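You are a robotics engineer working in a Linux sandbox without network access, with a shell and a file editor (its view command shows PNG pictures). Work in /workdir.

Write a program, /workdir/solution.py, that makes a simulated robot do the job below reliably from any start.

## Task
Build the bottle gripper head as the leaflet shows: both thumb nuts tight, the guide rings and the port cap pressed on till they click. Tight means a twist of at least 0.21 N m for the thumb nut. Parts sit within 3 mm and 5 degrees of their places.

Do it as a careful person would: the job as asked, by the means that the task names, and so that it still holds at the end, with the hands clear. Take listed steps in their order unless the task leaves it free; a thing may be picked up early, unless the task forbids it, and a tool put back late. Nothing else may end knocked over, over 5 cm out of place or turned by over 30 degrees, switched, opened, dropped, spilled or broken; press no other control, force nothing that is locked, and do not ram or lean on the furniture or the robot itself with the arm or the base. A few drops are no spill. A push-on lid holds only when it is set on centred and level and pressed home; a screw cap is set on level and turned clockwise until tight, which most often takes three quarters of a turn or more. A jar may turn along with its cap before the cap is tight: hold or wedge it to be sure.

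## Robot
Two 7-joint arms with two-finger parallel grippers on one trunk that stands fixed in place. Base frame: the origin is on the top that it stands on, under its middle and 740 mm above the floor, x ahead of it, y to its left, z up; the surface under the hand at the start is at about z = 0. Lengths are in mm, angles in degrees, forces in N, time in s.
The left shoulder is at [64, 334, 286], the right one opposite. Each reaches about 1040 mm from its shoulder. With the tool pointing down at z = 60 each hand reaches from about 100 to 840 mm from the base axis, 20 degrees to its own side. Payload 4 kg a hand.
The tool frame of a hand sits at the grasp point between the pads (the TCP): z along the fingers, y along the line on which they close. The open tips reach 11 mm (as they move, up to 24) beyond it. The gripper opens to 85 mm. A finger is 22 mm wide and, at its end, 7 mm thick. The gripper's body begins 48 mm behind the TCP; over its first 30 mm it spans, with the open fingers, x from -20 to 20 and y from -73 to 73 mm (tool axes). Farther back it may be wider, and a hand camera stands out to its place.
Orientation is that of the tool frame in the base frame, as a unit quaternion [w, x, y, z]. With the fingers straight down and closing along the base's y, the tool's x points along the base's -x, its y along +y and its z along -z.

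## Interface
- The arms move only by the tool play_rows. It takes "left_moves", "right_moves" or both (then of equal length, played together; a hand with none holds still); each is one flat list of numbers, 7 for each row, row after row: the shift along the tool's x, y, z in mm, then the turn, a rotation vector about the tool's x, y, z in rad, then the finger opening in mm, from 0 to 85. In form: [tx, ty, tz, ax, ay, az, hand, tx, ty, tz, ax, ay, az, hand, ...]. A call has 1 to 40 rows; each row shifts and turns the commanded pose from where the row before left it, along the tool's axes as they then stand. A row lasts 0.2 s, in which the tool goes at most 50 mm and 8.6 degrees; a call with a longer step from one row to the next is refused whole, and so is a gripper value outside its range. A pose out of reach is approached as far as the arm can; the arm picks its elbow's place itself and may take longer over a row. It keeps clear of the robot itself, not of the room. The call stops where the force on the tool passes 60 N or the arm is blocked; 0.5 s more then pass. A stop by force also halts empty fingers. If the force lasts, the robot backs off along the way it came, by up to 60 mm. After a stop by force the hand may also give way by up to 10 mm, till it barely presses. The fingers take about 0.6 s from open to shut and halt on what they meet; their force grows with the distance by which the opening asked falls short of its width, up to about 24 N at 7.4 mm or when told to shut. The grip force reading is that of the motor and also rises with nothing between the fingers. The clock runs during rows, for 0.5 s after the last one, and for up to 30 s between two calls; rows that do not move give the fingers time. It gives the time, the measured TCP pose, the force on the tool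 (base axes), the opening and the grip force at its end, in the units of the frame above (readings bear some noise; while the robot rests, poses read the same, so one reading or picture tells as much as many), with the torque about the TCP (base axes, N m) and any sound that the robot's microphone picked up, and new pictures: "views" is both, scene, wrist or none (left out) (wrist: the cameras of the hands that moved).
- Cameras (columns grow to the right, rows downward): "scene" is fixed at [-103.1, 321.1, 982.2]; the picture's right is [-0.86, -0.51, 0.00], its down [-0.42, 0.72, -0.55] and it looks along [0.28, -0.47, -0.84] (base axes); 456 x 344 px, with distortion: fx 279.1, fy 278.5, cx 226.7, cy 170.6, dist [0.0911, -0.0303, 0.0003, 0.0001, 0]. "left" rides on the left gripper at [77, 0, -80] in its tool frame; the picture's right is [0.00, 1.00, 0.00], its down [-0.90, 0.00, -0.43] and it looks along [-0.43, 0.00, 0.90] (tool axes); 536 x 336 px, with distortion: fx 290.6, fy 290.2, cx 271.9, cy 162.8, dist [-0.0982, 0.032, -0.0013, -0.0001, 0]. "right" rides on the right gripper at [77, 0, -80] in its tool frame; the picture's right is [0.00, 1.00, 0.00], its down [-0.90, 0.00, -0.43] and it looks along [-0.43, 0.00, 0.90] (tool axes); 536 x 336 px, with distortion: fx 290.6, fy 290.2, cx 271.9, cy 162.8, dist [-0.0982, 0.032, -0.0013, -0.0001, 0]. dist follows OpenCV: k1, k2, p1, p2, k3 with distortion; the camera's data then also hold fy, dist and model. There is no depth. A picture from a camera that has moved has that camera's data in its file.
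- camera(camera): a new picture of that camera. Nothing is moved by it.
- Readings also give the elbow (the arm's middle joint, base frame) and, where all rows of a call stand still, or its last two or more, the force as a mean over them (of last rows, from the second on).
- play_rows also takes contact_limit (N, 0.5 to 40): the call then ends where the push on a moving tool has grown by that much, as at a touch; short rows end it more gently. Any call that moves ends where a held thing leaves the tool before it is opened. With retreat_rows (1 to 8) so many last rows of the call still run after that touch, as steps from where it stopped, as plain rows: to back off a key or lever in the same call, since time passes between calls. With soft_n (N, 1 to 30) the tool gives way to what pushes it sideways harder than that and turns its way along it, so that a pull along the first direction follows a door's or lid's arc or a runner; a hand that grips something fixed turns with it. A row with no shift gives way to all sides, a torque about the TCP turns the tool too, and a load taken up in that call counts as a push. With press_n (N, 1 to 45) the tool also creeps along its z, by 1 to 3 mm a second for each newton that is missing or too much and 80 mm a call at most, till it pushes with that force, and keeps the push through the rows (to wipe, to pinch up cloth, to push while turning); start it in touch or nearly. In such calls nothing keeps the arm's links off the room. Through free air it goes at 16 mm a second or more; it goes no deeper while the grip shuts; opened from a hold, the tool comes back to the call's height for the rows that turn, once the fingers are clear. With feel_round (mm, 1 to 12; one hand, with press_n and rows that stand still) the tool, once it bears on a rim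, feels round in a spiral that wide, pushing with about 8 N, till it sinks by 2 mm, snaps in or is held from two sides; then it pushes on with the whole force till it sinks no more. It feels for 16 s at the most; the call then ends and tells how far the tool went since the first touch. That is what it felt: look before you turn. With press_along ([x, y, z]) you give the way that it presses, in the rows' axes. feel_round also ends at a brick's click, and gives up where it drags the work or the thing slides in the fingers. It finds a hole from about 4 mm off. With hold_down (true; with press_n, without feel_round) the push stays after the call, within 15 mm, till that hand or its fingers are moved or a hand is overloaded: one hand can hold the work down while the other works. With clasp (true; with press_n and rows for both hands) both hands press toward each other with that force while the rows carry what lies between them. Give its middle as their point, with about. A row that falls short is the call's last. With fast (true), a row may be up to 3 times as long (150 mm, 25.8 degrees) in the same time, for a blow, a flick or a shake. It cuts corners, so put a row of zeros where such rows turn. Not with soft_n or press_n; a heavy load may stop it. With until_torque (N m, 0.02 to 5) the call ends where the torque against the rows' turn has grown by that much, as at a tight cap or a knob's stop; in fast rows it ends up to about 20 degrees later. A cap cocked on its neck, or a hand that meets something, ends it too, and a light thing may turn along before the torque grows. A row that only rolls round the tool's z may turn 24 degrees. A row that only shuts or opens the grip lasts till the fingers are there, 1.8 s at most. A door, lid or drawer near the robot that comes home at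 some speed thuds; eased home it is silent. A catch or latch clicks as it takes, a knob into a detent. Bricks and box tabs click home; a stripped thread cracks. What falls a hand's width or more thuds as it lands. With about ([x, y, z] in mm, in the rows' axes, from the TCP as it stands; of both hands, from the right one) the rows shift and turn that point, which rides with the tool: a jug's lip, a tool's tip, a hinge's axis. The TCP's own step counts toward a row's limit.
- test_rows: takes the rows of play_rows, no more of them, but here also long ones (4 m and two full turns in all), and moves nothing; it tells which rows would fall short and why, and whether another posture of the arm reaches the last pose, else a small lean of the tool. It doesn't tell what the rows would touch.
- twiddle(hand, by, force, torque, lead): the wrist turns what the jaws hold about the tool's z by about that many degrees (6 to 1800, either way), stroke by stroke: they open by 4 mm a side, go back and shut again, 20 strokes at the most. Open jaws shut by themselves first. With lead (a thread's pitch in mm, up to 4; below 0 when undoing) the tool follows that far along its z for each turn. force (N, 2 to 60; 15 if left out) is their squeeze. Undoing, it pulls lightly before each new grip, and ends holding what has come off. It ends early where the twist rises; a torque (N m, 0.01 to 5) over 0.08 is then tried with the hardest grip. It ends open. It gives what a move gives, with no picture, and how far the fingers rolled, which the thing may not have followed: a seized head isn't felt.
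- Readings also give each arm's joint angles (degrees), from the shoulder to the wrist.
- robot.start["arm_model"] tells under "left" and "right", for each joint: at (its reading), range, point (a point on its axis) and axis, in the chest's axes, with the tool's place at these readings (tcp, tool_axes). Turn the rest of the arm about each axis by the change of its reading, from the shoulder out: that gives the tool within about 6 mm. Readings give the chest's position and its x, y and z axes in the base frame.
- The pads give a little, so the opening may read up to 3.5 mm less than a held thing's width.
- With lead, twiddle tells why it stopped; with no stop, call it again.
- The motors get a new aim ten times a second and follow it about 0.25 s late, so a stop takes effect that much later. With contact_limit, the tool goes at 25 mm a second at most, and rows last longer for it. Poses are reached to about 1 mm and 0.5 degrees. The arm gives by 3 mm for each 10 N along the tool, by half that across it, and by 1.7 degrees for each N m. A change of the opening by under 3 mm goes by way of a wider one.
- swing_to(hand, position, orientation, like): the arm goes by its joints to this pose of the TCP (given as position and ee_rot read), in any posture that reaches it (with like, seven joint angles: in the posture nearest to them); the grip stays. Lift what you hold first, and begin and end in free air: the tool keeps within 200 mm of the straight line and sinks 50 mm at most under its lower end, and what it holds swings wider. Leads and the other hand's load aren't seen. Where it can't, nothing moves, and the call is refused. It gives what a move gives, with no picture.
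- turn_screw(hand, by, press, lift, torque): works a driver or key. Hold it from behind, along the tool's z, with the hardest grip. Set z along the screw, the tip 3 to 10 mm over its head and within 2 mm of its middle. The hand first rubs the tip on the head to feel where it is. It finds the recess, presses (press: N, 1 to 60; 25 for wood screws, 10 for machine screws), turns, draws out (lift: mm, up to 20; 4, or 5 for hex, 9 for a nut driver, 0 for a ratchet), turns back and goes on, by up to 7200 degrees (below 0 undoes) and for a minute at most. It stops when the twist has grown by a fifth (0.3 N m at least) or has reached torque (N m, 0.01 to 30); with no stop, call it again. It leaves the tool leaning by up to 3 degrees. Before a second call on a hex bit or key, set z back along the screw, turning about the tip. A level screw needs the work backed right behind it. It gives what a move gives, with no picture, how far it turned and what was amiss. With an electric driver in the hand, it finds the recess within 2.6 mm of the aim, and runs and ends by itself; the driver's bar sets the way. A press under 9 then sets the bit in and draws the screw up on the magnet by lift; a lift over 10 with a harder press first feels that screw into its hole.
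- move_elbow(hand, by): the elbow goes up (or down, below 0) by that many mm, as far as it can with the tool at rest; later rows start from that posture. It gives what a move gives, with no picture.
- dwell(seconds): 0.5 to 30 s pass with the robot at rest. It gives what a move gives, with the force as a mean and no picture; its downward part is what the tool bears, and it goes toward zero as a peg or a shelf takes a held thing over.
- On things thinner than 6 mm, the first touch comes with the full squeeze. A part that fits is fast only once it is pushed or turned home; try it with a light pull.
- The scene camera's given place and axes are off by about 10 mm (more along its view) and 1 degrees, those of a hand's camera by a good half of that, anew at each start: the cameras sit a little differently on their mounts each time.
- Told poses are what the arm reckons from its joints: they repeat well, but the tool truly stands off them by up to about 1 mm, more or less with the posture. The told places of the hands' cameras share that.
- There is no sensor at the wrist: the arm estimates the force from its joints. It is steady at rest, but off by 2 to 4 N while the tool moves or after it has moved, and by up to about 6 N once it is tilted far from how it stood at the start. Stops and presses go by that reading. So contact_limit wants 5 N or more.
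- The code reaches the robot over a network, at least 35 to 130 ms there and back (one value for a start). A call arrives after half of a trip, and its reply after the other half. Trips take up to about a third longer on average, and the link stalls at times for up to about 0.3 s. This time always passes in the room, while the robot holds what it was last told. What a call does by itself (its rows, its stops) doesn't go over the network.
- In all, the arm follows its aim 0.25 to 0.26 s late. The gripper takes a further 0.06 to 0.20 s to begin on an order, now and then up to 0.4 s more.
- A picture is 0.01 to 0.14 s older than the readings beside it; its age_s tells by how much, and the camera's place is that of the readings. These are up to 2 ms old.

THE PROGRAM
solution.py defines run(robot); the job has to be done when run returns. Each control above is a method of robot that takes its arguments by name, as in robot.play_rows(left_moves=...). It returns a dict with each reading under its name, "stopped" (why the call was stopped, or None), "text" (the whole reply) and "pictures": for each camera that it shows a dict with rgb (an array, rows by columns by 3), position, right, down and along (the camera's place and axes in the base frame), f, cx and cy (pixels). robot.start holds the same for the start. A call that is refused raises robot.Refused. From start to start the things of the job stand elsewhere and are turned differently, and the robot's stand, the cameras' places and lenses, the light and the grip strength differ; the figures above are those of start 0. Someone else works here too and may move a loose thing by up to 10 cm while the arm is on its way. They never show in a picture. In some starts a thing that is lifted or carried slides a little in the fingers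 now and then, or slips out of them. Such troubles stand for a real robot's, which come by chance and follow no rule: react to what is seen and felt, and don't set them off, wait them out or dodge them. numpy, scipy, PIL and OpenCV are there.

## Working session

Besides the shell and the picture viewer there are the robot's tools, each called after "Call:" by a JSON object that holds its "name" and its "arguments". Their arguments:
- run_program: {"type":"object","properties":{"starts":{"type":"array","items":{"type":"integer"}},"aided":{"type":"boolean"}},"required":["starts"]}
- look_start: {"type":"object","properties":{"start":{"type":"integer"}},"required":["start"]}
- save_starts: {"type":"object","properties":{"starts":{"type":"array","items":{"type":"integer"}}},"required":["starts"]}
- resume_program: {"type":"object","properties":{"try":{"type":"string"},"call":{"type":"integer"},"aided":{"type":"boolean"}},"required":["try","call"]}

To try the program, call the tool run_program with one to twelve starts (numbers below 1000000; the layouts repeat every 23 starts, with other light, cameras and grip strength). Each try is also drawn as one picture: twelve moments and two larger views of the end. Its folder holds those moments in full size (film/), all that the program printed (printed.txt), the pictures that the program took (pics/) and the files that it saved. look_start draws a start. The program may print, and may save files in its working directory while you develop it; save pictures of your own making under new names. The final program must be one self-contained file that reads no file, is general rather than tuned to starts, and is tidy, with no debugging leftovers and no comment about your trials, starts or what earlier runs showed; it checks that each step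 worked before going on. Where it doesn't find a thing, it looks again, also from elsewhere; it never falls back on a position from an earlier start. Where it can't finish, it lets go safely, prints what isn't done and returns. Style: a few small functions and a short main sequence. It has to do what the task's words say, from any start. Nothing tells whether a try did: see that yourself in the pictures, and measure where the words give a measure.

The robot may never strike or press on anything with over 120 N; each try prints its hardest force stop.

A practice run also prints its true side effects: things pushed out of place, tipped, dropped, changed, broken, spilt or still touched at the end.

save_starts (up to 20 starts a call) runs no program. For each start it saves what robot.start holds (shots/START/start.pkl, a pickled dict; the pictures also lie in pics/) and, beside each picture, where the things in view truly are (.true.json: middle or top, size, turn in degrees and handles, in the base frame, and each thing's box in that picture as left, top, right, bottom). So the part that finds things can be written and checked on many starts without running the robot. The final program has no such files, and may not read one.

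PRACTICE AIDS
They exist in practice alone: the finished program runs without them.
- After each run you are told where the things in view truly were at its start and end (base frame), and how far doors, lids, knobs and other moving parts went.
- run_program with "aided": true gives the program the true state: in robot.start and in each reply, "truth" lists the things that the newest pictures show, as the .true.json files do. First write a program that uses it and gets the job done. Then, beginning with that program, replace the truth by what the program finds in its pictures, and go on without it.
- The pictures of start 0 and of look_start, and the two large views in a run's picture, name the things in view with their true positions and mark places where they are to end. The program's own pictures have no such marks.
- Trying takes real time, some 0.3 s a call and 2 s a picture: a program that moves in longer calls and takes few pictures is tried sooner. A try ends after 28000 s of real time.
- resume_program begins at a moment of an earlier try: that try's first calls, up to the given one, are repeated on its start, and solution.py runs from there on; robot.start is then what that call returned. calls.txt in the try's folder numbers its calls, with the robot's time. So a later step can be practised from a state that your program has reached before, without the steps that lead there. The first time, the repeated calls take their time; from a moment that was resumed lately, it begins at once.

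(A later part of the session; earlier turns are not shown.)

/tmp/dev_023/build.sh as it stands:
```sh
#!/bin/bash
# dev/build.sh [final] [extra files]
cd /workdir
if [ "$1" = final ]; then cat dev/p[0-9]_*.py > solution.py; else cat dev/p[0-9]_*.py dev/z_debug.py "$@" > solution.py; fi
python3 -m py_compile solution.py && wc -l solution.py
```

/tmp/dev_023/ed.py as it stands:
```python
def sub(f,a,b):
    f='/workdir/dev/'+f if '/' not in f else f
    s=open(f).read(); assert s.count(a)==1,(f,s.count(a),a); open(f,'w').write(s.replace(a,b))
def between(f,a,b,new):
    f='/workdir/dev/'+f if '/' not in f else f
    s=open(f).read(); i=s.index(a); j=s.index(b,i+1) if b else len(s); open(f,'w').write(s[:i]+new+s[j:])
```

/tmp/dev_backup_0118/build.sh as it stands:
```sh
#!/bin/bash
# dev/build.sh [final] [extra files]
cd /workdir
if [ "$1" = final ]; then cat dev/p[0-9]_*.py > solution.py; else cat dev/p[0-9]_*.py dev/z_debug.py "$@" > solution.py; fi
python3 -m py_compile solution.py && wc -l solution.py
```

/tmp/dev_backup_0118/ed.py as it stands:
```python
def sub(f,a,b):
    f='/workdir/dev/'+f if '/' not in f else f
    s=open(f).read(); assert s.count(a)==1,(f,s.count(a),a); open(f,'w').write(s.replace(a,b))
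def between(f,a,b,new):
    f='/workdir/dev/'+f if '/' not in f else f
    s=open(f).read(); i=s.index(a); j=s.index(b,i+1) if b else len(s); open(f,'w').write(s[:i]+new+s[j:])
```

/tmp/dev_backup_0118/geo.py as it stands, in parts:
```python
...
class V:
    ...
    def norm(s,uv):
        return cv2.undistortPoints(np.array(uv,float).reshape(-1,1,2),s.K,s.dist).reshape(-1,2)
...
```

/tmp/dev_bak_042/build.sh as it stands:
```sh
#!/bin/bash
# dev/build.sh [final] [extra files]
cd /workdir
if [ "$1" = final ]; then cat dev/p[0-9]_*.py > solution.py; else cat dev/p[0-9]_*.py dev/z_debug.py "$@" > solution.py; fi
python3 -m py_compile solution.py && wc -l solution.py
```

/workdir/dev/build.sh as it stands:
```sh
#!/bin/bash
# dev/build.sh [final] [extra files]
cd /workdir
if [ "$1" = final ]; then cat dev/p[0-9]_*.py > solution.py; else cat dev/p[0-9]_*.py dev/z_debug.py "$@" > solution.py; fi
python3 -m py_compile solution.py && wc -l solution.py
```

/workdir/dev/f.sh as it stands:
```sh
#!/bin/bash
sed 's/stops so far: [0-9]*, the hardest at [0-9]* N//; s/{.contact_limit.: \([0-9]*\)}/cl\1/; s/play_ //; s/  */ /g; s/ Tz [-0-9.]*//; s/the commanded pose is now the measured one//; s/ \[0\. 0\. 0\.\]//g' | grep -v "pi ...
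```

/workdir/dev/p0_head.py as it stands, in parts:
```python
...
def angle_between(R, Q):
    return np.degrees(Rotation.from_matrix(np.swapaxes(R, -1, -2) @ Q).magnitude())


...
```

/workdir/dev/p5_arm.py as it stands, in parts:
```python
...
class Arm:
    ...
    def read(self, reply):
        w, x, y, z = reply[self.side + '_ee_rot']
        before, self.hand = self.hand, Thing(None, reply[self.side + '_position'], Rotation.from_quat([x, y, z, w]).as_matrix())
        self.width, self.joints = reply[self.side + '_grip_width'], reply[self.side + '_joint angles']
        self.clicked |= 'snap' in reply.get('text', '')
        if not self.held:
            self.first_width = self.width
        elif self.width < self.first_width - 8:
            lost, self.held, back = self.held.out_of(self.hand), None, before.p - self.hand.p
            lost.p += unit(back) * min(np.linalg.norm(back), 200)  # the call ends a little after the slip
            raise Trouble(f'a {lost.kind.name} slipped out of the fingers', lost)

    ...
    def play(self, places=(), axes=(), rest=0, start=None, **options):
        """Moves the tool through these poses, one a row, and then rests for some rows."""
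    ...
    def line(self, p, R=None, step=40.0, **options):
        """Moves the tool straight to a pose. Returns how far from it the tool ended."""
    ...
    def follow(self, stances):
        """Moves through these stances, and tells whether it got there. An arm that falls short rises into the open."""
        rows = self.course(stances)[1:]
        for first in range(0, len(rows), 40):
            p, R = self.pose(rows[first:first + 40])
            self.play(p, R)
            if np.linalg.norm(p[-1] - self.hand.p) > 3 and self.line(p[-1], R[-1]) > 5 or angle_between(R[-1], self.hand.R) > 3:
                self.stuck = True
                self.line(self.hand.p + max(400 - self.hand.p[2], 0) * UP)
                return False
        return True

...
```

```bash
cd /workdir; grep -A1 'left the tool' runs/03[3-9]*/log.txt runs/04[078]*/log.txt | sed 's/runs.//; s/.log.txt//; s/ F \[[^]]*\]//; s/Tz [-0-9.]*//; s/  */ /g; s/the commanded pose is now the measured one//; s/ j [-0-9 ]* f/ f/' | grep -v '^--' | cut -c1-200 | paste - - | awk -F'\t' '{ if ($2 !~ /slipped/) print; else n++ } END {print n, "matched slips"}' | cut -c1-380
```

```text
033_start56: 274.4 #107 l play_ 7 [201.9 -54. 124.9] [40.1 0.1 -0.1] w 0.0 j3 -30 f26 STOP stopped in row 2 (left hand): the held thing left the tool; 	033_start56- 276.1 #108 l play_ 6 [ 243. -216.3 282.8] [59.9 5. -0.1] w 0.0 j3 -24 f26 
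034_start58: 252.2 #132 r play_ 15 [194.6 305.6 144.8] [-160.4 11.9 -0.2] w 0.0 j3 -33 f26 STOP stopped in row 2 (right hand): the held thing left the tool; 	034_start58- 254.9 #133 r play_ 10 [250.4 -29.7 355.9] [-139.5 -9.6 0.1] w 0.0 j3 -41 f26 
034_start59: 628.0 #286 r play_ 8 [196.2 54.4 112.2] [-140.2 -14.5 0. ] w 0.0 j3 -23 f23 STOP stopped in row 1 (right hand): the held thing left the tool; 	034_start59- 630.0 #287 r play_ 7 [287. -11.2 331.7] [-120.4 5.3 0. ] w 0.0 j3 -54 f24 
035_start75: 292.9 #143 r play_ 3 [ 420.1 -159.3 24.7] [-93.1 0.9 0.9] w 6.7 j3 -28 f22 STOP stopped in row 3 (right hand): the held thing left the tool; 	035_start75- 295.5 #144 r play_ 3 [ 421.2 -159.4 24.6] [-92.1 0.9 0.9] w 68.0 j3 -28 f0 
038_start103: 305.3 #156 r play_ 17 [ 521.1 -400.2 95.5] [-134.6 0. -0.3] w 45.5 f0 STOP stopped in row 2 (right hand): the held thing left the tool; 	038_start103- 309.2 #157 r play_ 13 [210.7 -70.1 298.6] [-99.9 -9.9 -0. ] w 45.5 f0 
038_start91: 253.5 #129 l play_ 7 [ 63.2 95.2 135.7] [100.2 6.8 -0.1] w 31.5 f0 STOP stopped in row 1 (left hand): the held thing left the tool; 	038_start91- 255.4 #130 l play_ 6 [151.5 58.7 344.4] [ 99.9 -25.1 -0.1] w 31.5 f0 
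039_start106: 188.1 #97 r play_ 15 [259.5 82.4 137.4] [-120.3 6.8 -0.1] w 32.0 f0 STOP stopped in row 1 (right hand): the held thing left the tool; 	039_start106- 191.5 #98 r play_ 13 [ 226.4 -186.1 351.8] [-19.9 4.8 0. ] w 32.0 f0 
039_start107: 195.5 #96 r play_ 19 [ 58.6 227.7 99.9] [130. 22.3 -0. ] w 27.7 f0 STOP stopped in row 1 (right hand): the held thing left the tool; 	039_start107- 199.7 #97 r play_ 17 [ 358.5 -317.7 265.5] [159.6 20. 0.3] w 27.7 f0 
039_start108: 225.3 #114 r play_ 19 [278.1 34.4 136.6] [-169.9 6.9 0.4] w 31.9 f0 STOP stopped in row 1 (right hand): the held thing left the tool; 	039_start108- 229.4 #115 r play_ 17 [ 188.1 -153.2 334.4] [-39.8 20. -0. ] w 31.9 f0 
039_start113: 257.8 #129 l play_ 14 [189.4 445.4 137.1] [-139.9 21.9 -0.1] w 32.5 f0 STOP stopped in row 1 (left hand): the held thing left the tool; 	039_start113- 260.8 #130 l play_ 11 [364.2 117.3 334.7] [-179.7 20. -0.4] w 32.5 f0 
047_start127: 293.2 #155 l play_ 9 [430.6 0.6 96.8] [86.3 -0.7 7.3] w 46.0 f0 STOP stopped in row 1 (left hand): the held thing left the tool; 	047_start127- 295.3 #156 l play_ 8 [ 256. -141.9 295. ] [80.3 5. 0.1] w 46.0 f0 
047_start134: 206.3 #110 l play_ 10 [274.4 471.1 136.9] [-159.8 7.1 -0.1] w 32.0 f0 STOP stopped in row 1 (left hand): the held thing left the tool; 	047_start134- 208.5 #111 l play_ 8 [297. 254.7 353.1] [140. 5.1 0. ] w 32.0 f0 
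047_start134: 618.8 #306 r play_ 10 [185.7 156.6 112. ] [-140.1 -7.4 -0.2] w 16.0 f0 STOP stopped in row 1 (right hand): the held thing left the tool; 	047_start134- 621.8 #307 r play_ 8 [269. 36.6 332.7] [-80.2 -9.5 -0.2] w 16.0 f0 
048_start140: 283.5 #145 l play_ 8 [ 356.8 -140.3 93.2] [80.3 2.2 -2.5] w 46.1 f0 STOP stopped in row 1 (left hand): the held thing left the tool; 	048_start140- 285.6 #146 l play_ 7 [ 260.3 -281.5 298.1] [99.8 -9.8 0.1] w 46.1 f0 
048_start143: 232.9 #125 l play_ 16 [ -9.1 434.8 139.7] [-59.6 33. -0.3] w 31.6 f0 STOP stopped in row 2 (left hand): the held thing left the tool; 	048_start143- 233.8 #126 l play_ 13 [ 25.3 401.1 167.1] [-74.1 29.8 2.9] w 31.6 f0 left hand out of reach, approached as far as the arm can: row 2 (row 2: the arm would meet the robot's body; short by
048_start144: 262.3 #131 r play_ 17 [221.1 92.9 135.6] [-150.2 7.1 0.1] w 31.5 f0 STOP stopped in row 1 (right hand): the held thing left the tool; 	048_start144- 265.9 #132 r play_ 13 [ 256.6 -340.7 353. ] [-80. 4.8 -0. ] w 31.5 f0 
048_start147: 256.1 #131 l play_ 27 [170.5 458.2 137. ] [-130.1 22.1 -0.4] w 32.0 f0 STOP stopped in row 1 (left hand): the held thing left the tool; 	048_start147- 258.1 #132 l play_ 22 [175.6 343. 192.9] [-81.5 21.8 -0.9] w 32.0 f0 left hand out of reach, approached as far as the arm can: row 7 (row 7: the arm would meet the robot's body; short by
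22 matched slips
```

```bash
cd /workdir; cat > /tmp/e1.py <<'EOF'
exec(open('dev/ed.py').read())
sub('p5_arm.py', """        self.clicked |= 'snap' in reply.get('text', '')
        if not self.held:
            self.first_width = self.width
        elif self.width < self.first_width - 8:
""", """        self.clicked |= 'snap' in reply.get('text', '')
        self.slip_stop = 'left the tool' in reply.get('text', '')
        if not self.held:
            self.first_width = self.width
        elif self.slip_stop or self.width < self.first_width - 8:
""")
sub('p5_arm.py', """            if np.linalg.norm(p[-1] - self.hand.p) > 3 and self.line(p[-1], R[-1]) > 5 or angle_between(R[-1], self.hand.R) > 3:
""", """            if self.slip_stop:  # the stop for a slip may come a call after it
                near = np.argmin(np.linalg.norm(p - self.hand.p, axis=1) / 6 + angle_between(self.hand.R, R))
                self.play(p[near:], R[near:])
            if 3 < np.linalg.norm(p[-1] - self.hand.p) < 25:
                self.line(p[-1], R[-1])
            if np.linalg.norm(p[-1] - self.hand.p) > 5 or angle_between(R[-1], self.hand.R) > 3:
""")
EOF
python3 /tmp/e1.py; grep -n "def angle_between" -A4 dev/p*.py; cat dev/p0_head.py
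```

```text
dev/p0_head.py:46:def angle_between(R, Q):
dev/p0_head.py-47-    return np.degrees(Rotation.from_matrix(np.swapaxes(R, -1, -2) @ Q).magnitude())
dev/p0_head.py-48-
dev/p0_head.py-49-
dev/p0_head.py-50-def wrap(angle):
"""Builds the bottle gripper head: buffer rings, bells, clamp plate, thumb nuts, liners, guide rings, port cap.

The hand cameras survey the table. Each part is then looked at from close by, gripped, and put on the manifold,
which is measured again before every fitting. Lengths are in mm and angles in degrees.
"""
import contextlib
import copy
import itertools

import cv2
import numpy as np
from scipy.optimize import least_squares
from scipy.spatial.transform import Rotation

UP = np.array([0.0, 0.0, 1.0])
RANDOM = np.random.default_rng(0)


class Trouble(Exception):
    """A step did not go as it should, and may be tried again. `lost` is a part that went missing, as last known."""

    def __init__(self, text, lost=None):
        super().__init__(text)
        self.lost = lost


class Refusal(Trouble):
    """The robot declined a move, and nothing moved."""


class DeadEnd(Exception):
    """The job cannot go on."""


def unit(v):
    return v / (np.linalg.norm(v, axis=-1, keepdims=True) + 1e-9)


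def turn(axes, *angles):
    """Rotation matrices for (arrays of) angles about the named axes."""
    angles = np.stack(np.broadcast_arrays(*angles), -1)
    matrices = Rotation.from_euler(axes, angles.reshape(-1, len(axes)), degrees=True).as_matrix()
    return matrices.reshape(*angles.shape[:-1], 3, 3)


def angle_between(R, Q):
    return np.degrees(Rotation.from_matrix(np.swapaxes(R, -1, -2) @ Q).magnitude())


def wrap(angle):
    return (angle + 180.0) % 360.0 - 180.0


def circle(radius, z=0.0, count=24):
    a = np.linspace(0, 2 * np.pi, count, endpoint=False)
    return np.c_[radius * np.cos(a), radius * np.sin(a), np.full(count, z)]
```

```bash
cd /workdir; grep -h -B1 -A3 'play_.*#\|zzzz' /dev/null; grep -c . runs/048_start143/calls.txt; sed -n 120,128p runs/048_start143/calls.txt | cut -c1-260; awk '/play_/ && !/contact_limit|press_n/' runs/048_start14*/log.txt | wc -l
```

```text
518
120 227.3 s play_rows
121 229.2 s play_rows
122 230.6 s play_rows
123 231.9 s play_rows
124 232.0 s camera
125 232.9 s play_rows
126 233.8 s play_rows
127 237.0 s play_rows
128 237.0 s camera
3539
```

```bash
cd /workdir; cat dev/p1_shapes.py dev/p2_vision.py
```

```text
# ---------------------------------------------------------------- shapes

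class Shape:
    """Solids of revolution about z (profile, x, y), boxes (low, high) and edge lines, in a thing's own frame."""

    def __init__(self, lathes=(), boxes=(), lines=()):
        self.lathes = [(np.array(profile, float), x, y) for profile, x, y in lathes]
        self.boxes = [np.array(box, float) for box in boxes]
        self.drums = [(x, y, r0, z0, r1, z1) for profile, x, y in self.lathes
                      for (r0, z0), (r1, z1) in zip(profile, profile[1:]) if z1 > z0]
        self.hulls = [np.array(list(itertools.product(*box.T))) for box in self.boxes]
        self.lines = [np.array(line, float) for line in lines]
        self.lines += [corners[[i, i + bit]] for corners in self.hulls
                       for i in range(8) for bit in (1, 2, 4) if not i & bit]
        self.hulls += [np.vstack([circle(r0, z0), circle(r1, z1)]) + [x, y, 0] for x, y, r0, z0, r1, z1 in self.drums]

    def plus(self, other, at):
        """This shape with another one set into it."""
        lathes = [(profile + [0, at[2]], x + at[0], y + at[1]) for profile, x, y in other.lathes]
        return Shape(self.lathes + lathes, self.boxes + [box + at for box in other.boxes])

    def amid(self, other, at):
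        """This shape as it shows when it is set into another one."""
        shape, whole = copy.copy(self), other.plus(self, at)
        shape.contains = lambda points: whole.contains(points + at)
        return shape

    def contains(self, points):
        """Where two solids overlap, one is a hole in the other."""
        inside = np.zeros(points.shape[:-1], bool)
        for low, high in self.boxes:
            inside ^= np.all((points > low + 0.1) & (points < high - 0.1), -1)
        for profile, x, y in self.lathes:
            r, z = np.hypot(points[..., 0] - x, points[..., 1] - y), points[..., 2]
            near = r < profile[:, 0].max()
            r, z = r[near], z[near]
            for (r0, z0), (r1, z1) in zip(profile, np.roll(profile, 1, 0)):
                if z0 != z1:
                    inside[near] ^= ((z0 > z) != (z1 > z)) & (r < r0 + (z - z0) * (r1 - r0) / (z1 - z0) - 0.15)
        return inside

    def distance(self, points):
        """Distance to the shape with its hollows filled; a lower bound from 80 mm on."""
        corners, points = np.vstack(self.hulls), np.moveaxis(points, -1, 0).copy()
        distance = np.max([np.maximum(c.min() - v, v - c.max()) for c, v in zip(corners.T, points)], 0)
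        near = x, y, z = points[:, distance < 80]
        gaps = [np.maximum(low[:, None] - near, near - high[:, None]) for low, high in self.boxes]
        gaps += [np.array([np.hypot(x - x0, y - y0) - max(r0, r1), np.maximum(z0 - z, z - z1)])
                 for x0, y0, r0, z0, r1, z1 in self.drums]
        distance[distance < 80] = np.min([np.linalg.norm(np.maximum(g, 0), axis=0) + np.minimum(g.max(0), 0) for g in gaps], 0)
        return distance

    def visible(self, points, eye):
        steps = np.r_[1:10:1.0, 10:60:2.5, 60:150:6.0][:, None, None]
        return ~self.contains(points + steps * unit(eye - points)).any(0)

    def edges(self, eye):
        """Points on the edges and outlines that show from `eye`, and the edges' directions there."""
        points, along, lines = [], [], list(self.lines)
        for profile, x, y in self.lathes:
            for r, z in profile[profile[:, 0] > 0]:
                rim = circle(r, z, int(10 + 1.2 * r))
                points.append(rim + [x, y, 0])
                along.append(np.cross(UP, rim) / r)
        for x, y, r0, z0, r1, z1 in self.drums:
            away = np.hypot(eye[0] - x, eye[1] - y)
            if abs(r0 - r1) < 1.5 and r0 < away:
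                for a in np.arctan2(eye[1] - y, eye[0] - x) + np.array([1, -1]) * np.arccos(r0 / away):
                    lines.append(np.array([[x + r * np.cos(a), y + r * np.sin(a), z] for r, z in ((r0, z0), (r1, z1))]))
        for a, b in lines:
            count = int(np.clip(np.linalg.norm(b - a) / 4, 2, 30))
            points.append(np.linspace(a, b, 2 * count + 1)[1::2])
            along.append(np.tile(unit(b - a), (count, 1)))
        points, along = np.vstack(points), np.vstack(along)
        free = self.visible(points, eye)
        return points[free], along[free]


class Thing:
    """A shape at a pose. `kind` is set for the parts."""

    def __init__(self, shape, p, R=np.eye(3), kind=None):
        self.shape, self.p, self.R, self.kind = shape, np.array(p, float), R, kind

    def world(self, points):
        return np.asarray(points, float) @ self.R.T + self.p

    def local(self, points):
        return (points - self.p) @ self.R

    def distance(self, points):
        return self.shape.distance(self.local(points))

    def is_steep(self):
        """Whether this is the plate, standing or leaning on one of its long edges."""
        return self.kind is PLATE and abs(self.R[2, 1]) > 0.5

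    def way_up(self):
        """1 if upright, 0 if on its side, -1 if upside down."""
        return 0 if self.is_steep() else round(self.R[2, 2])

    def flipped(self):
        return self.at(self.world([0, 0, self.kind.height]), self.R @ turn('x', 180))

    def middle(self):
        return self.world([0, 0, self.kind.height / 2])

    def hulls(self):
        return [self.world(hull) for hull in self.shape.hulls]

    def at(self, p, R):
        return Thing(self.shape, p, R, self.kind)

    def within(self, frame):
        return self.at(frame.local(self.p), frame.R.T @ self.R)

    def out_of(self, frame):
        return self.at(frame.world(self.p), frame.R @ self.R)


class Kind:
    """A sort of part. It is gripped across `width` with the finger tips `grip` above its foot. On the manifold it
    goes to `places`, meets its counterpart at the height `entry` and sits at `seat`; the fingers bring it to within
    `short` of that."""

    def __init__(self, name, colour, shape, width, grip, places, entry, seat, short=0.0, clicks=False):
        self.name, self.colour, self.shape, self.width, self.grip = name, colour, shape, width, grip
        self.seats = [np.array([x, y, seat]) for x, y in places]
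        self.entry, self.short, self.clicks = entry, short, clicks
        self.radius, _, self.height = np.vstack(shape.hulls).max(0)
        if shape.boxes:
            self.spins, self.skin = np.array([0, 180]), np.mgrid[-165:166:22, -29:30:29, 0:7:6].reshape(3, -1).T
            self.top = np.array([(x, y, 6) for x in (-125, -50, -33, 33, 50, 125) for y in (-20, 0, 20)])
        else:
            self.spins = np.arange(0, 360, 10)
            self.skin = np.vstack([circle(self.radius, 0, 10)] + [circle(width / 2, self.height / n, 10) for n in (1, 2)])
            self.top = np.vstack([circle(share * width, self.height) for share in (0.3, 0.375, 0.45)])

    def at(self, p, R=np.eye(3)):
        return Thing(self.shape, p, R, self)

    def lying(self, p, yaw):
        """A round part on its side over the spot p. A bell leans from its flange down to its rim."""
        foot = p + self.radius * UP - turn('z', yaw)[:, 0] * self.height / 2
        return self.at(foot, turn('ZY', yaw, 94 if self is BELL else 90))


def post(radius, low, high, x=0.0, y=0.0):
    return [(0, low), (radius, low), (radius, high), (0, high)], x, y


def lathe(*profile):
    return Shape([(profile, 0, 0)])


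NIPPLES, STUDS, PORT = [(0, 0), (-82.5, 0), (82.5, 0)], [(-147, 0), (147, 0)], (0, -62)
RING = Kind('buffer ring', 'red', lathe((6.5, 0), (19.6, 0), (19.6, 8), (6.5, 8)), 39, 1.5, NIPPLES, 66.5, 45)
BELL = Kind('gripper bell', 'black',
            lathe((6.5, 0), (27.5, 0), (27.5, 6), (22.2, 6), (22.2, 70), (19.5, 70), (19.5, 18), (6.5, 18)),
            44, 42, NIPPLES, 66.5, 53)
PLATE = Kind('clamp plate', 'blue',
             Shape([post(23, 0.1, 5.9, *at) for at in NIPPLES] + [post(4.5, 0.1, 5.9, *at) for at in STUDS],
                   [[(-165, -29, 0), (165, 29, 6)]]), 58, -6, [(0, 0)], 123, 59.5, short=18)
NUT = Kind('thumb nut', 'amber', lathe((4, 0), (9.5, 0), (9.5, 13), (14, 13), (14, 28), (4, 28)),
           28, 14, STUDS, 77.3, 73.5)
LINER = Kind('rubber liner', 'amber', lathe((15, 0), (18.2, 0), (18.2, 51), (15, 51)),
             37, 37, NIPPLES, 123, 71.5, short=18)
GUIDE = Kind('guide ring', 'white', lathe((22.3, 0), (27.2, 0), (27.2, 20), (23.3, 20), (15.7, 12), (15.7, 9), (22.3, 9)),
             54, 7, NIPPLES, 123, 115, clicks=True)
CAP = Kind('port cap', 'green', lathe((0, 0), (11, 0), (11, 24), (0, 24)), 22, 10, [PORT], 46, 34, clicks=True)
ROUND_KINDS = RING, BELL, NUT, LINER, GUIDE, CAP

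MANIFOLD = Shape(
    [post(6, 45, 66.5, *at) for at in NIPPLES] + [post(6, 34, 46, *PORT)]
    + [([(0, 45), (9, 45), (9, 59.5), (3.8, 59.5), (3.8, 77.3), (0, 77.3)], *at) for at in STUDS],
    [[(-166.8, -30, 21), (166.8, 30, 45)], [(-15.3, -77, 20), (15.3, -30, 34)]]
    + [[(x - 11.7, y, 0), (x + 11.7, y + 22, 4)] for x in (-125, 125) for y in (-54, 32)])
LEAFLET_FACE = Shape(lines=[[(-210, 0, 1), (210, 0, 1)]] + [[(x, 0, 1), (x, 150, 260)] for x in (-210, 210)])
LEAFLET = Shape(boxes=[[(-212, 0.577 * z - 2, z), (212, 195, z + 18)] for z in range(0, 270, 18)])
CAMERA_MAST = Shape([post(50, 0, 60), post(30, 60, 80), post(20, 102, 118, -80)]
                    + [post(25, z, z + 45, 17 - z / 4) for z in range(100, 800, 45)], [[(-120, -30, 80), (70, 30, 102)]])


# ---------------------------------------------------------------- seeing

COLOURS = {  # on logarithms of red/green, blue/green and green, each relative to the table
    'red': lambda r, b, g: (r > 0.45) & (b > -0.3),
    'green': lambda r, b, g: (r < -0.3) & (b < 0.05) & (g > -1.2),
    'blue': lambda r, b, g: (r < -0.15) & (b > 0.33) & (g > -1.4),
    'amber': lambda r, b, g: (r > 0) & (b < -0.42),
    'white': lambda r, b, g: (np.abs(r + 0.06) < 0.13) & (b < 0.25) & (g + 3 * b > 0.3) & (g > -0.2),
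    'black': lambda r, b, g: (g - 3 * np.clip(b, 0, 0.12) < -0.85) & (r < 0.3) & (np.abs(b) < 0.35) | (g + r < -1.4),
    'table': lambda r, b, g: (np.abs(r) < 0.07) & (np.abs(b + 0.03) < 0.085) & (g > -0.9),
}


class Camera:
    """What is learnt about one hand camera: its mount's error and the table's colour in it."""

    def __init__(self):
        self.shift, self.twist, self.tint = np.zeros(3), np.eye(3), np.full(3, 150.0)


class View:
    """One picture of a hand camera, with the hand's pose and opening."""

    def __init__(self, picture, camera, hand, width):
        self.camera, self.rgb, self.hand, self.width = camera, picture['rgb'], hand, width
        self.smooth = cv2.GaussianBlur(self.rgb.astype(np.float32), (0, 0), 0.7)
        self.K = np.array([[picture['f'], 0, picture['cx']], [0, picture['fy'], picture['cy']], [0, 0, 1]])
        self.dist = np.array(picture['dist'], float)
        axes = np.array([picture['right'], picture['down'], picture['along']]).T
        self.told = np.array(picture['position'], float), Rotation.from_matrix(axes).as_matrix()
        self.masks = {}

    @property
    def eye(self):
        return self.told[0] + self.told[1] @ self.camera.shift

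    @property
    def axes(self):
        return self.told[1] @ self.camera.twist

    def project(self, points):
        q = (points - self.eye) @ self.axes
        x, y = (np.clip(q[..., i] / np.maximum(q[..., 2], 1e-3), -1.5, 1.5) for i in (0, 1))
        k1, k2, p1, p2, _ = self.dist
        r = x * x + y * y
        gain = 1 + k1 * r + k2 * r * r
        bent = np.stack([x * gain + 2 * p1 * x * y + p2 * (r + 2 * x * x),
                         y * gain + 2 * p2 * x * y + p1 * (r + 2 * y * y)], -1)
        return bent * self.K.diagonal()[:2] + self.K[:2, 2]

    def rays(self, pixels):
        flat = cv2.undistortPoints(np.array(pixels, float).reshape(-1, 1, 2), self.K, self.dist)[:, 0]
        return unit(np.c_[flat, np.ones(len(flat))] @ self.axes.T)

    def silhouette(self, hulls):
        """The pixels that these convex sets of points cover."""
        covered = np.zeros(self.rgb.shape[:2], np.uint8)
        for hull in hulls:
            ahead = hull[(hull - self.eye) @ self.axes[:, 2] > 1]
            if len(ahead) > 2:
                cv2.fillConvexPoly(covered, cv2.convexHull(np.round(self.project(ahead)).astype(np.int32)), 1)
        return covered

    def without(self, things):
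        """This view, blind where these things show."""
        view, covered = copy.copy(self), self.silhouette([hull for thing in things for hull in thing.hulls()])
        view.masks = {'open': self.mask('open') & (grown(covered, 2) == 0)}
        return view

    def mask(self, name):
        """The pixels of a colour, or ('open') those that the fingers and the border leave free."""
        if name not in self.masks and name == 'open':
            covered = self.silhouette([self.hand.world(hull) for hull in finger_hulls(self.width)])
            self.masks[name] = np.pad(grown(covered, 1)[3:-3, 3:-3] == 0, 3)
        elif name not in self.masks:
            r, g, b = np.log(self.smooth / self.camera.tint + 0.05).transpose(2, 0, 1)
            self.masks[name] = COLOURS[name](r - g, b - g, g) & self.mask('open')
        return self.masks[name]

    def read(self, name, points):
        """A mask's values where these points show."""
        mask, pixels = self.mask(name), self.project(points)
        u, v = (np.clip(pixels[..., i] + 0.5, 0, mask.shape[1 - i] - 1).astype(int) for i in (0, 1))
        return mask[v, u]


def grown(mask, pixels):
    return cv2.dilate(mask, np.ones((2 * pixels + 1, 2 * pixels + 1)))


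def tip_reach(width):
    """How far the finger tips stand beyond the TCP at this opening."""
    return np.sqrt(57.15 ** 2 - (37.6 - (85 - width) / 2) ** 2) - 32.04


def finger_hulls(width):
    """Corner points (tool frame) of the convex pieces of the fingers that the hand's camera sees."""
    h, t = width / 2, tip_reach(width)
    pieces = [(11, [(h, t), (h + 7, t), (h + 14, t - 6), (h + 14, t - 38), (h, t - 38)]),
              (19, [(h + 2, t - 36), (h + 17, t - 34), (h + 35, t - 46), (h + 35, t - 60), (h - 6, t - 60)])]
    return [np.array([(x, side * y, z) for x in (-half, half) for y, z in outline])
            for half, outline in pieces for side in (-1, 1)]


def edge_strips(thing, view, reach, masked):
    """Across each visible edge point: the edge contrast every half pixel, and its motion per twist."""
    points, along = thing.shape.edges(thing.local(view.eye))
    points, along = thing.world(points), along @ thing.R.T
    keep = (points[:, 2] > 0.05) & (view.read('open', points) | (not masked))
    points, along, pixels = points[keep], along[keep], view.project(points[keep])
    if len(points) < 4:
        return np.zeros((0, 4 * reach + 1)), np.zeros((0, 6))
    across = unit(view.project(points + 0.1 * along) - pixels)[:, ::-1] * [1, -1]
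    slope = np.stack([np.sum((view.project(points + 0.1 * e) - pixels) * across, 1) / 0.1 for e in np.eye(3)], 1)
    grid = (pixels[:, None] + across[:, None] * np.arange(-reach - 0.5, reach + 0.6, 0.5)[:, None]).astype(np.float32)
    strip = cv2.remap(view.smooth, grid[..., 0], grid[..., 1], cv2.INTER_CUBIC, borderMode=cv2.BORDER_REPLICATE)
    contrast = np.linalg.norm(strip[:, 2:] - strip[:, :-2], axis=2) / np.sqrt(strip.mean((1, 2))[:, None] + 10)
    return contrast, np.c_[slope, np.radians(np.cross(points - thing.p, slope))]


def fit(thing, views, spread, masked=True):
    """Fits a thing's edges to the pictures. `spread` is the doubt in its three shifts (mm) and three turns
    (degrees), in its own axes. Returns the fitted thing and the share of its edges that were found."""
    spread, total, share = np.array(spread, float), np.zeros(6), 0.0
    for search, window in ((1, 1.5), (0.4, 1.5), (0, 1.5), (0, 1.0), (0, 0.8)):
        reach = 16 if search else 4
        contrast, motion = map(np.vstack, zip(*[edge_strips(thing, view, reach, masked) for view in views]))
        if len(contrast) < 8:
            return thing, 0.0
        motion = motion @ np.kron(np.eye(2), thing.R) * spread
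        left, mid, right = contrast[:, :-2], contrast[:, 1:-1], contrast[:, 2:]
        peaks = np.where((mid >= left) & (mid > right), np.clip((mid - 0.35) / 1.2, 0, 1), 0)
        offsets = np.arange(-reach + 0.5, reach, 0.5)
        step = np.zeros(6)
        if search:
            tries = np.vstack([step, search * RANDOM.uniform(-1.5, 1.5, (80 * np.count_nonzero(spread) ** 2, 6))])
            wide = cv2.GaussianBlur(cv2.dilate(peaks, np.ones((1, 3))), (9, 1), 1 + search)
            index = np.clip(2 * (tries @ motion.T + reach) - 0.5, 0, len(offsets) - 1).astype(int)
            step = tries[wide[np.arange(len(wide)), index].sum(1).argmax()]
        best = (peaks * np.exp(-0.5 * ((offsets - (motion @ step)[:, None]) / window) ** 2)).argmax(1)
        a, b, c, strength = (m[np.arange(len(best)), best] for m in (left, mid, right, peaks))
        found = offsets[best] + 0.25 * (a - c) / np.minimum(a - 2 * b + c, -1e-6) * (strength > 0)
        for _ in range(5):
            weight = strength / (1 + ((found - motion @ step) / (0.5 * window)) ** 2) ** 2
            step = np.linalg.solve(motion.T * weight @ motion + np.eye(6), motion.T * weight @ found - total)
        total += step
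        share = np.mean(np.minimum(2 * strength, 1) * (np.abs(found - motion @ step) < 0.9))
        step *= spread
        thing = thing.at(thing.world(step[:3]), thing.R @ Rotation.from_rotvec(step[3:], degrees=True).as_matrix())
    return thing, share
```

```bash
cd /workdir; cat dev/p3_find.py dev/p4_detect.py
```

```text
def match_features(views):
    """Pairs of views with the pixels that show the same details."""
    sift, pairs = cv2.SIFT_create(contrastThreshold=0.008, enable_precise_upscale=True), []
    found = [sift.detectAndCompute(cv2.cvtColor(v.rgb, cv2.COLOR_RGB2GRAY), v.mask('open').astype(np.uint8))
             for v in views]
    for i, j in itertools.combinations(range(len(views)), 2):
        if min(len(found[i][0]), len(found[j][0])) > 5:
            good = [a for a, b in cv2.BFMatcher().knnMatch(found[i][1], found[j][1], 2) if a.distance < 0.75 * b.distance]
            if len(good) > 4:
                pairs.append((views[i], views[j], [found[i][0][m.queryIdx].pt for m in good],
                              [found[j][0][m.trainIdx].pt for m in good]))
    return pairs


def triangulate(pairs):
    """Where the matched rays meet, and by how many pixels they miss each other."""
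    points, misses = [np.zeros((0, 3))], [np.zeros(0)]
    for one, two, pixels_one, pixels_two in pairs:
        a, b, base = one.rays(pixels_one), two.rays(pixels_two), two.eye - one.eye
        na, nb, normal = np.cross(b, base), np.cross(a, base), np.cross(a, b)
        misses.append(one.K[0, 0] * np.sum(a * na, 1) / np.sqrt(np.sum(na ** 2 + nb ** 2, 1)))
        points.append(one.eye - a * (np.sum(na * normal, 1) / (np.sum(normal ** 2, 1) + 1e-9))[:, None])
    return np.vstack(points), np.concatenate(misses)


def calibrate(views):
    """Corrects a camera's mount: its place from the finger pads, its turn from the details that views share."""
    camera, mean = views[0].camera, copy.copy(views[0])
    mean.smooth = np.mean([view.smooth for view in views], 0)
    h, t = mean.width / 2, tip_reach(mean.width)
    lines = np.array([[(x, h + y, t - 36), (x, h + y, t - 7)] for x, y in ((11, 6.55), (11, 1.43), (-11, 0.05))]
                     + 3 * [[(x, h + 1.5, t - z), (x, h + 6, t - z)] for x, z in ((11, 37.45), (9.6, 1.65))])
    pads = Thing(Shape(lines=np.vstack([lines, lines * [1, -1, 1]])), mean.hand.p, mean.hand.R)
    pivot, pairs = (pads.world([5, 0, -10]) - mean.told[0]) @ mean.told[1], match_features(views)

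    def misses(degrees):
        seen = camera.twist.T @ (pivot - camera.shift)
        camera.twist = Rotation.from_rotvec(degrees, degrees=True).as_matrix()
        camera.shift = pivot - camera.twist @ seen
        return np.r_[triangulate(pairs)[1], 0.3 * degrees]

    degrees, around = np.zeros(3), np.mgrid[-21:22:7, -14:15:7, -32:33:8].reshape(3, -1).T
    lengthwise = np.arange(-24, 25, 2)[:, None] * UP
    for starts, scale in ((around, 3), (lengthwise, 1), (lengthwise[10:15], 0.5)):
        fits = [fit(pads.at(pads.world(start), pads.R), [mean], [3, 3, 1, 0, 0, 0], False) for start in starts]
        camera.shift = camera.shift - (max(fits, key=lambda f: f[1])[0].p - pads.p) @ mean.told[1]
        degrees = least_squares(misses, degrees, loss='arctan', f_scale=2 * scale).x
        misses(degrees)
    ground = np.mgrid[100:450:10, -350:350:10, 0:1].reshape(3, -1).T
    colours = []
    for view in views:
        u, v = view.project(ground[view.read('open', ground)]).astype(int).T
        colours.append(view.smooth[v, u])
        view.masks = {}
    camera.tint = np.median(np.vstack(colours), 0)
    points, off = triangulate(pairs)
    return points[np.abs(off) < 1]


# ---------------------------------------------------------------- finding things

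CELL = 4.0


def footprints(views, colour, heights, grid):
    """For each ground cell: the share of the views that show this colour at all these heights above it."""
    points = grid + np.multiply.outer(heights, UP)[:, None, None]
    seen = sum(view.read('open', points).all(0) for view in views)
    hits = sum(view.read(colour, points).all(0) for view in views)
    return (hits / (seen + 0.3)).astype(np.float32)


def propose(views, pattern, yaws, count, middle=(400, 0), half=(620, 920)):
    """The best places for a pattern of (colour, heights, points, weights), as (position, rotation)."""
    x, y = (np.arange(m - h, m + h, CELL) for m, h in zip(middle, half))
    grid = np.stack(np.meshgrid(x, y, [0.0], indexing='ij'), -1)[:, :, 0]
    layers = [(footprints(views, colour, heights, grid), points, weights) for colour, heights, points, weights in pattern]
    scores = np.zeros((len(yaws), len(x), len(y)), np.float32)
    for score, yaw in zip(scores, yaws):
        for layer, points, weights in layers:
            cells = np.round(np.array(points)[:, :2] @ turn('z', yaw)[:2, :2].T / CELL).astype(int)
            kernel = np.zeros(2 * np.abs(cells).max(0) + 1, np.float32)
            np.add.at(kernel, tuple((cells + np.abs(cells).max(0)).T), weights)
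            score += cv2.filter2D(layer, -1, kernel, borderType=cv2.BORDER_CONSTANT)
    best = scores.max(0)
    peaks = np.argwhere((best >= grown(best, 4)) & (best > 0.12))
    peaks = sorted(map(tuple, peaks), key=lambda cell: -best[cell])[:count]
    return [(grid[i, j], turn('z', yaws[scores[:, i, j].argmax()])) for i, j in peaks]


def best_fit(fits):
    return max(fits, key=lambda result: result[1], default=(None, 0.0))


def find_manifold(views):
    feet = [(x + dx, y) for x in (-125, 125) for dx in (-8, 8) for y in (-48, -40, 40, 48)]
    pattern = [('amber', [50, 62], NIPPLES, 0.25), ('amber', [42], [PORT], 0.25),
               ('blue', [4], feet, 0.04), ('blue', [45], [(x, 0) for x in range(-160, 161, 20)], -0.06)]
    return best_fit([fit(Thing(MANIFOLD, p, R @ turn('z', half_turn)), views, [3, 3, 0, 0, 0, 1.5])
                     for p, R in propose(views, pattern, np.arange(0, 360, 3), 4) for half_turn in (0, 180)])


def find_plate(views, z):
    solid = [(x, y) for x in (-160, -130, -115, -50, -33, 33, 50, 115, 130, 160) for y in (-20, 0, 20)]
    empty = NIPPLES + [(-178, 0), (178, 0)] + [(x, y) for x in (-125, -41, 41, 125) for y in (-42, 42)]
    pattern = [('blue', [z + 3], solid + empty, [1 / len(solid)] * len(solid) + [-0.6 / len(empty)] * len(empty))]
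    rough = [fit(PLATE.at(p + z * UP, R @ turn('x', roll)), views, [3, 3, 3, 4, 2, 1.5])[0]
             for p, R in propose(views, pattern, np.arange(0, 180, 3), 2) for roll in (-15, 0, 15)]
    return best_fit([fit_plate(plate, views, [1.5, 1.5, 1.5, 3, 1, 0.5]) for plate in rough])


def find_tipped_plate(views, spot):
    """The plate in any pose near a spot: along the line of cells that are blue in all views, at every roll."""
    cells = spot + np.mgrid[-300:301:6, -300:301:6, 3:160:6].reshape(3, -1).T
    seen, blue = (sum(view.read(name, cells) for view in views) for name in ('open', 'blue'))
    cells = near = cells[(blue > 1) & (blue == seen)]
    for _ in range(4):
        if len(near) < 40:
            return None, 0.0
        middle, axis = np.median(near, 0), np.linalg.eigh(np.cov(near.T))[1][:, -1]
        near = cells[np.linalg.norm(np.cross(cells - middle, axis), axis=1) < 40]
    R = turn('ZY', *np.degrees([np.arctan2(axis[1], axis[0]), -np.arcsin(axis[2])]))
    rough = sorted((fit(PLATE.at(middle + along * axis, R @ turn('x', roll)), views, [8, 5, 5, 7, 2, 2])
                    for along in range(-72, 73, 24) for roll in range(-80, 90, 20)), key=lambda result: -result[1])
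    return best_fit([fit_plate(plate.at(plate.world([x, 0, 0]), plate.R), views, [3, 2, 2, 4, 1, 1])
                     for plate, _ in rough[:5] for x, _ in NIPPLES])


def fit_plate(plate, views, spread):
    """Fits the plate; where a corner comes out near the table, it lies on it."""
    plate, share = fit(plate, views, spread)
    lowest = plate.hulls()[0][:, 2].min()
    return plate.at(plate.p - lowest * (lowest < 5) * UP, plate.R), share


def fit_round(part, views, shift):
    """Fits a round part that stands or lies on something level."""
    return fit(part, views, [shift, shift, 0, 0, 0, 0] if part.way_up() else [0, shift, shift, 2.5 * shift, 0, 0])


def likeness(part, view):
    """How well a view shows a round part: by its colour, within and around, and by its edges. Below zero if the
    view shows the table there."""
    if not view.read('open', part.middle()):
        return 0.0
    hulls = part.hulls()
    covered = lit = view.silhouette(hulls)
    if part.kind is GUIDE:  # it is white only where it faces up
        corners = np.vstack(hulls)
        lit = view.silhouette([corners[corners[:, 2] > 0.7 * corners[:, 2].max()]])
    inside = (grown(1 - lit, 1) == 0) & view.mask('open')
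    band = (grown(covered, 5) > grown(covered, 1)) & view.mask('open')
    if inside.sum() < 20 or not band.any():
        return 0.0
    colour, table = view.mask(part.kind.colour), view.mask('table')
    if (table & ~colour)[inside].mean() > 0.8:
        return -0.5
    fill = min(colour[inside].mean() / 0.65, 1) - 0.7 * colour[band].mean() - max(0.3 - table[band].mean(), 0)
    return fill * fit_round(part, [view], 1)[1] if fill > 0.3 else 0.0


def find_parts(views, kind, count, fallen=False, **region):
    """Round parts of a kind that stand upright on the table, or else have fallen over, as (part, likeness)."""
    r, heights = kind.width / 2, np.array([0.9 if kind is GUIDE else 0.25, 0.9]) * kind.height
    radii, found = (0.7 * r, 0.85 * r, r + 7), []
    if fallen:
        core = min(r, kind.height / 2)
        heights, radii = [(1.5 if kind is GUIDE else 1) * r], (0.5 * core, 0.9 * core, np.hypot(r, kind.height / 2) + 4)
    points = np.vstack([circle(radius, heights[-1]) for radius in radii])
    pattern = [(kind.colour, heights, points, np.repeat([1, 1, -1.8], 24) / 48)]
    for p, _ in propose(views, pattern, [0], count, **region):
        showing = [view for view in views if view.read(kind.colour, p + points[:48]).mean() > 0.3]
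        guesses = [kind.at(p)]
        if fallen:
            guesses = [kind.lying(p + shift * kind.height * turn('z', yaw)[:, 0], yaw) for yaw in range(0, 360, 24)
                       for shift in (-0.3, 0, 0.3)] + [kind.at(p).flipped()] * (kind is NUT)
        for guess in guesses if showing else ():
            part, _ = fit_round(guess, showing, max(kind.radius / 3, 4))
            marks = np.sort([0] + [likeness(part, view) for view in views])
            found.append((part, marks[-1] + 0.3 * marks[-2] + marks[marks < 0].sum()))
    return found


def presence(view, head, kind, seat):
    """How well a view shows a part over its seat, at any height: the sum of the shares of its edges and of its colour."""
    marks, tilt = [0.0], 2 * (kind is PLATE)
    for z in np.arange(seat[2], kind.entry + 1, 12):
        at = np.array([*seat[:2], z])
        part, share = fit(Thing(kind.shape.amid(head.shape, at), head.world(at), head.R), [view], [0.7, 0.7, 4, 2 * tilt, tilt, 0])
        free = part.shape.visible(kind.top, part.local(view.eye)) & view.read('open', part.world(kind.top))
        if free.mean() > 0.4:
            marks.append(share + view.read(kind.colour, part.world(kind.top[free])).mean())
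    return max(marks)


def find_leaflet(views, points):
    """The leaflet's stand, from points on its printed face, which leans back by 30 degrees."""
    points = points[(points[:, 2] > 25) & (points[:, 2] < 275) & (np.hypot(*points[:, :2].T) < 1000)]
    most, face = 12, None
    for R in turn('z', np.arange(360)) if len(points) > most else ():
        along, back, z = (points @ R).T
        back = back - z * np.tan(np.radians(30))
        near = np.abs(back - back[:, None]) < 6
        on = near[near.sum(1).argmax()]
        if on.sum() > most:
            most, face = on.sum(), Thing(LEAFLET_FACE, R @ [np.median(along[on]), np.median(back[on]), 0], R)
    if face is None:
        return None
    face, _ = best_fit([fit(face.at(face.world([x, 0, 0]), face.R), views, [6, 3, 0, 0, 0, 1.5])
                        for x in range(-160, 161, 16)])
    return Thing(LEAFLET, face.p, face.R)
```

```bash
cd /workdir; dev/build.sh final; python3 -m pyflakes solution.py 2>/dev/null | head; cp solution.py dev/old/final049.py; diff solution.py dev/old/final048.py
```

```text
1442 solution.py
650d649
<         self.slip_stop = 'left the tool' in reply.get('text', '')
653c652
<         elif self.slip_stop or self.width < self.first_width - 8:
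---
>         elif self.width < self.first_width - 8:
729,734c728
<             if self.slip_stop:  # the stop for a slip may come a call after it
<                 near = np.argmin(np.linalg.norm(p - self.hand.p, axis=1) / 6 + angle_between(self.hand.R, R))
<                 self.play(p[near:], R[near:])
<             if 3 < np.linalg.norm(p[-1] - self.hand.p) < 25:
<                 self.line(p[-1], R[-1])
<             if np.linalg.norm(p[-1] - self.hand.p) > 5 or angle_between(R[-1], self.hand.R) > 3:
---
>             if np.linalg.norm(p[-1] - self.hand.p) > 3 and self.line(p[-1], R[-1]) > 5 or angle_between(R[-1], self.hand.R) > 3:
```

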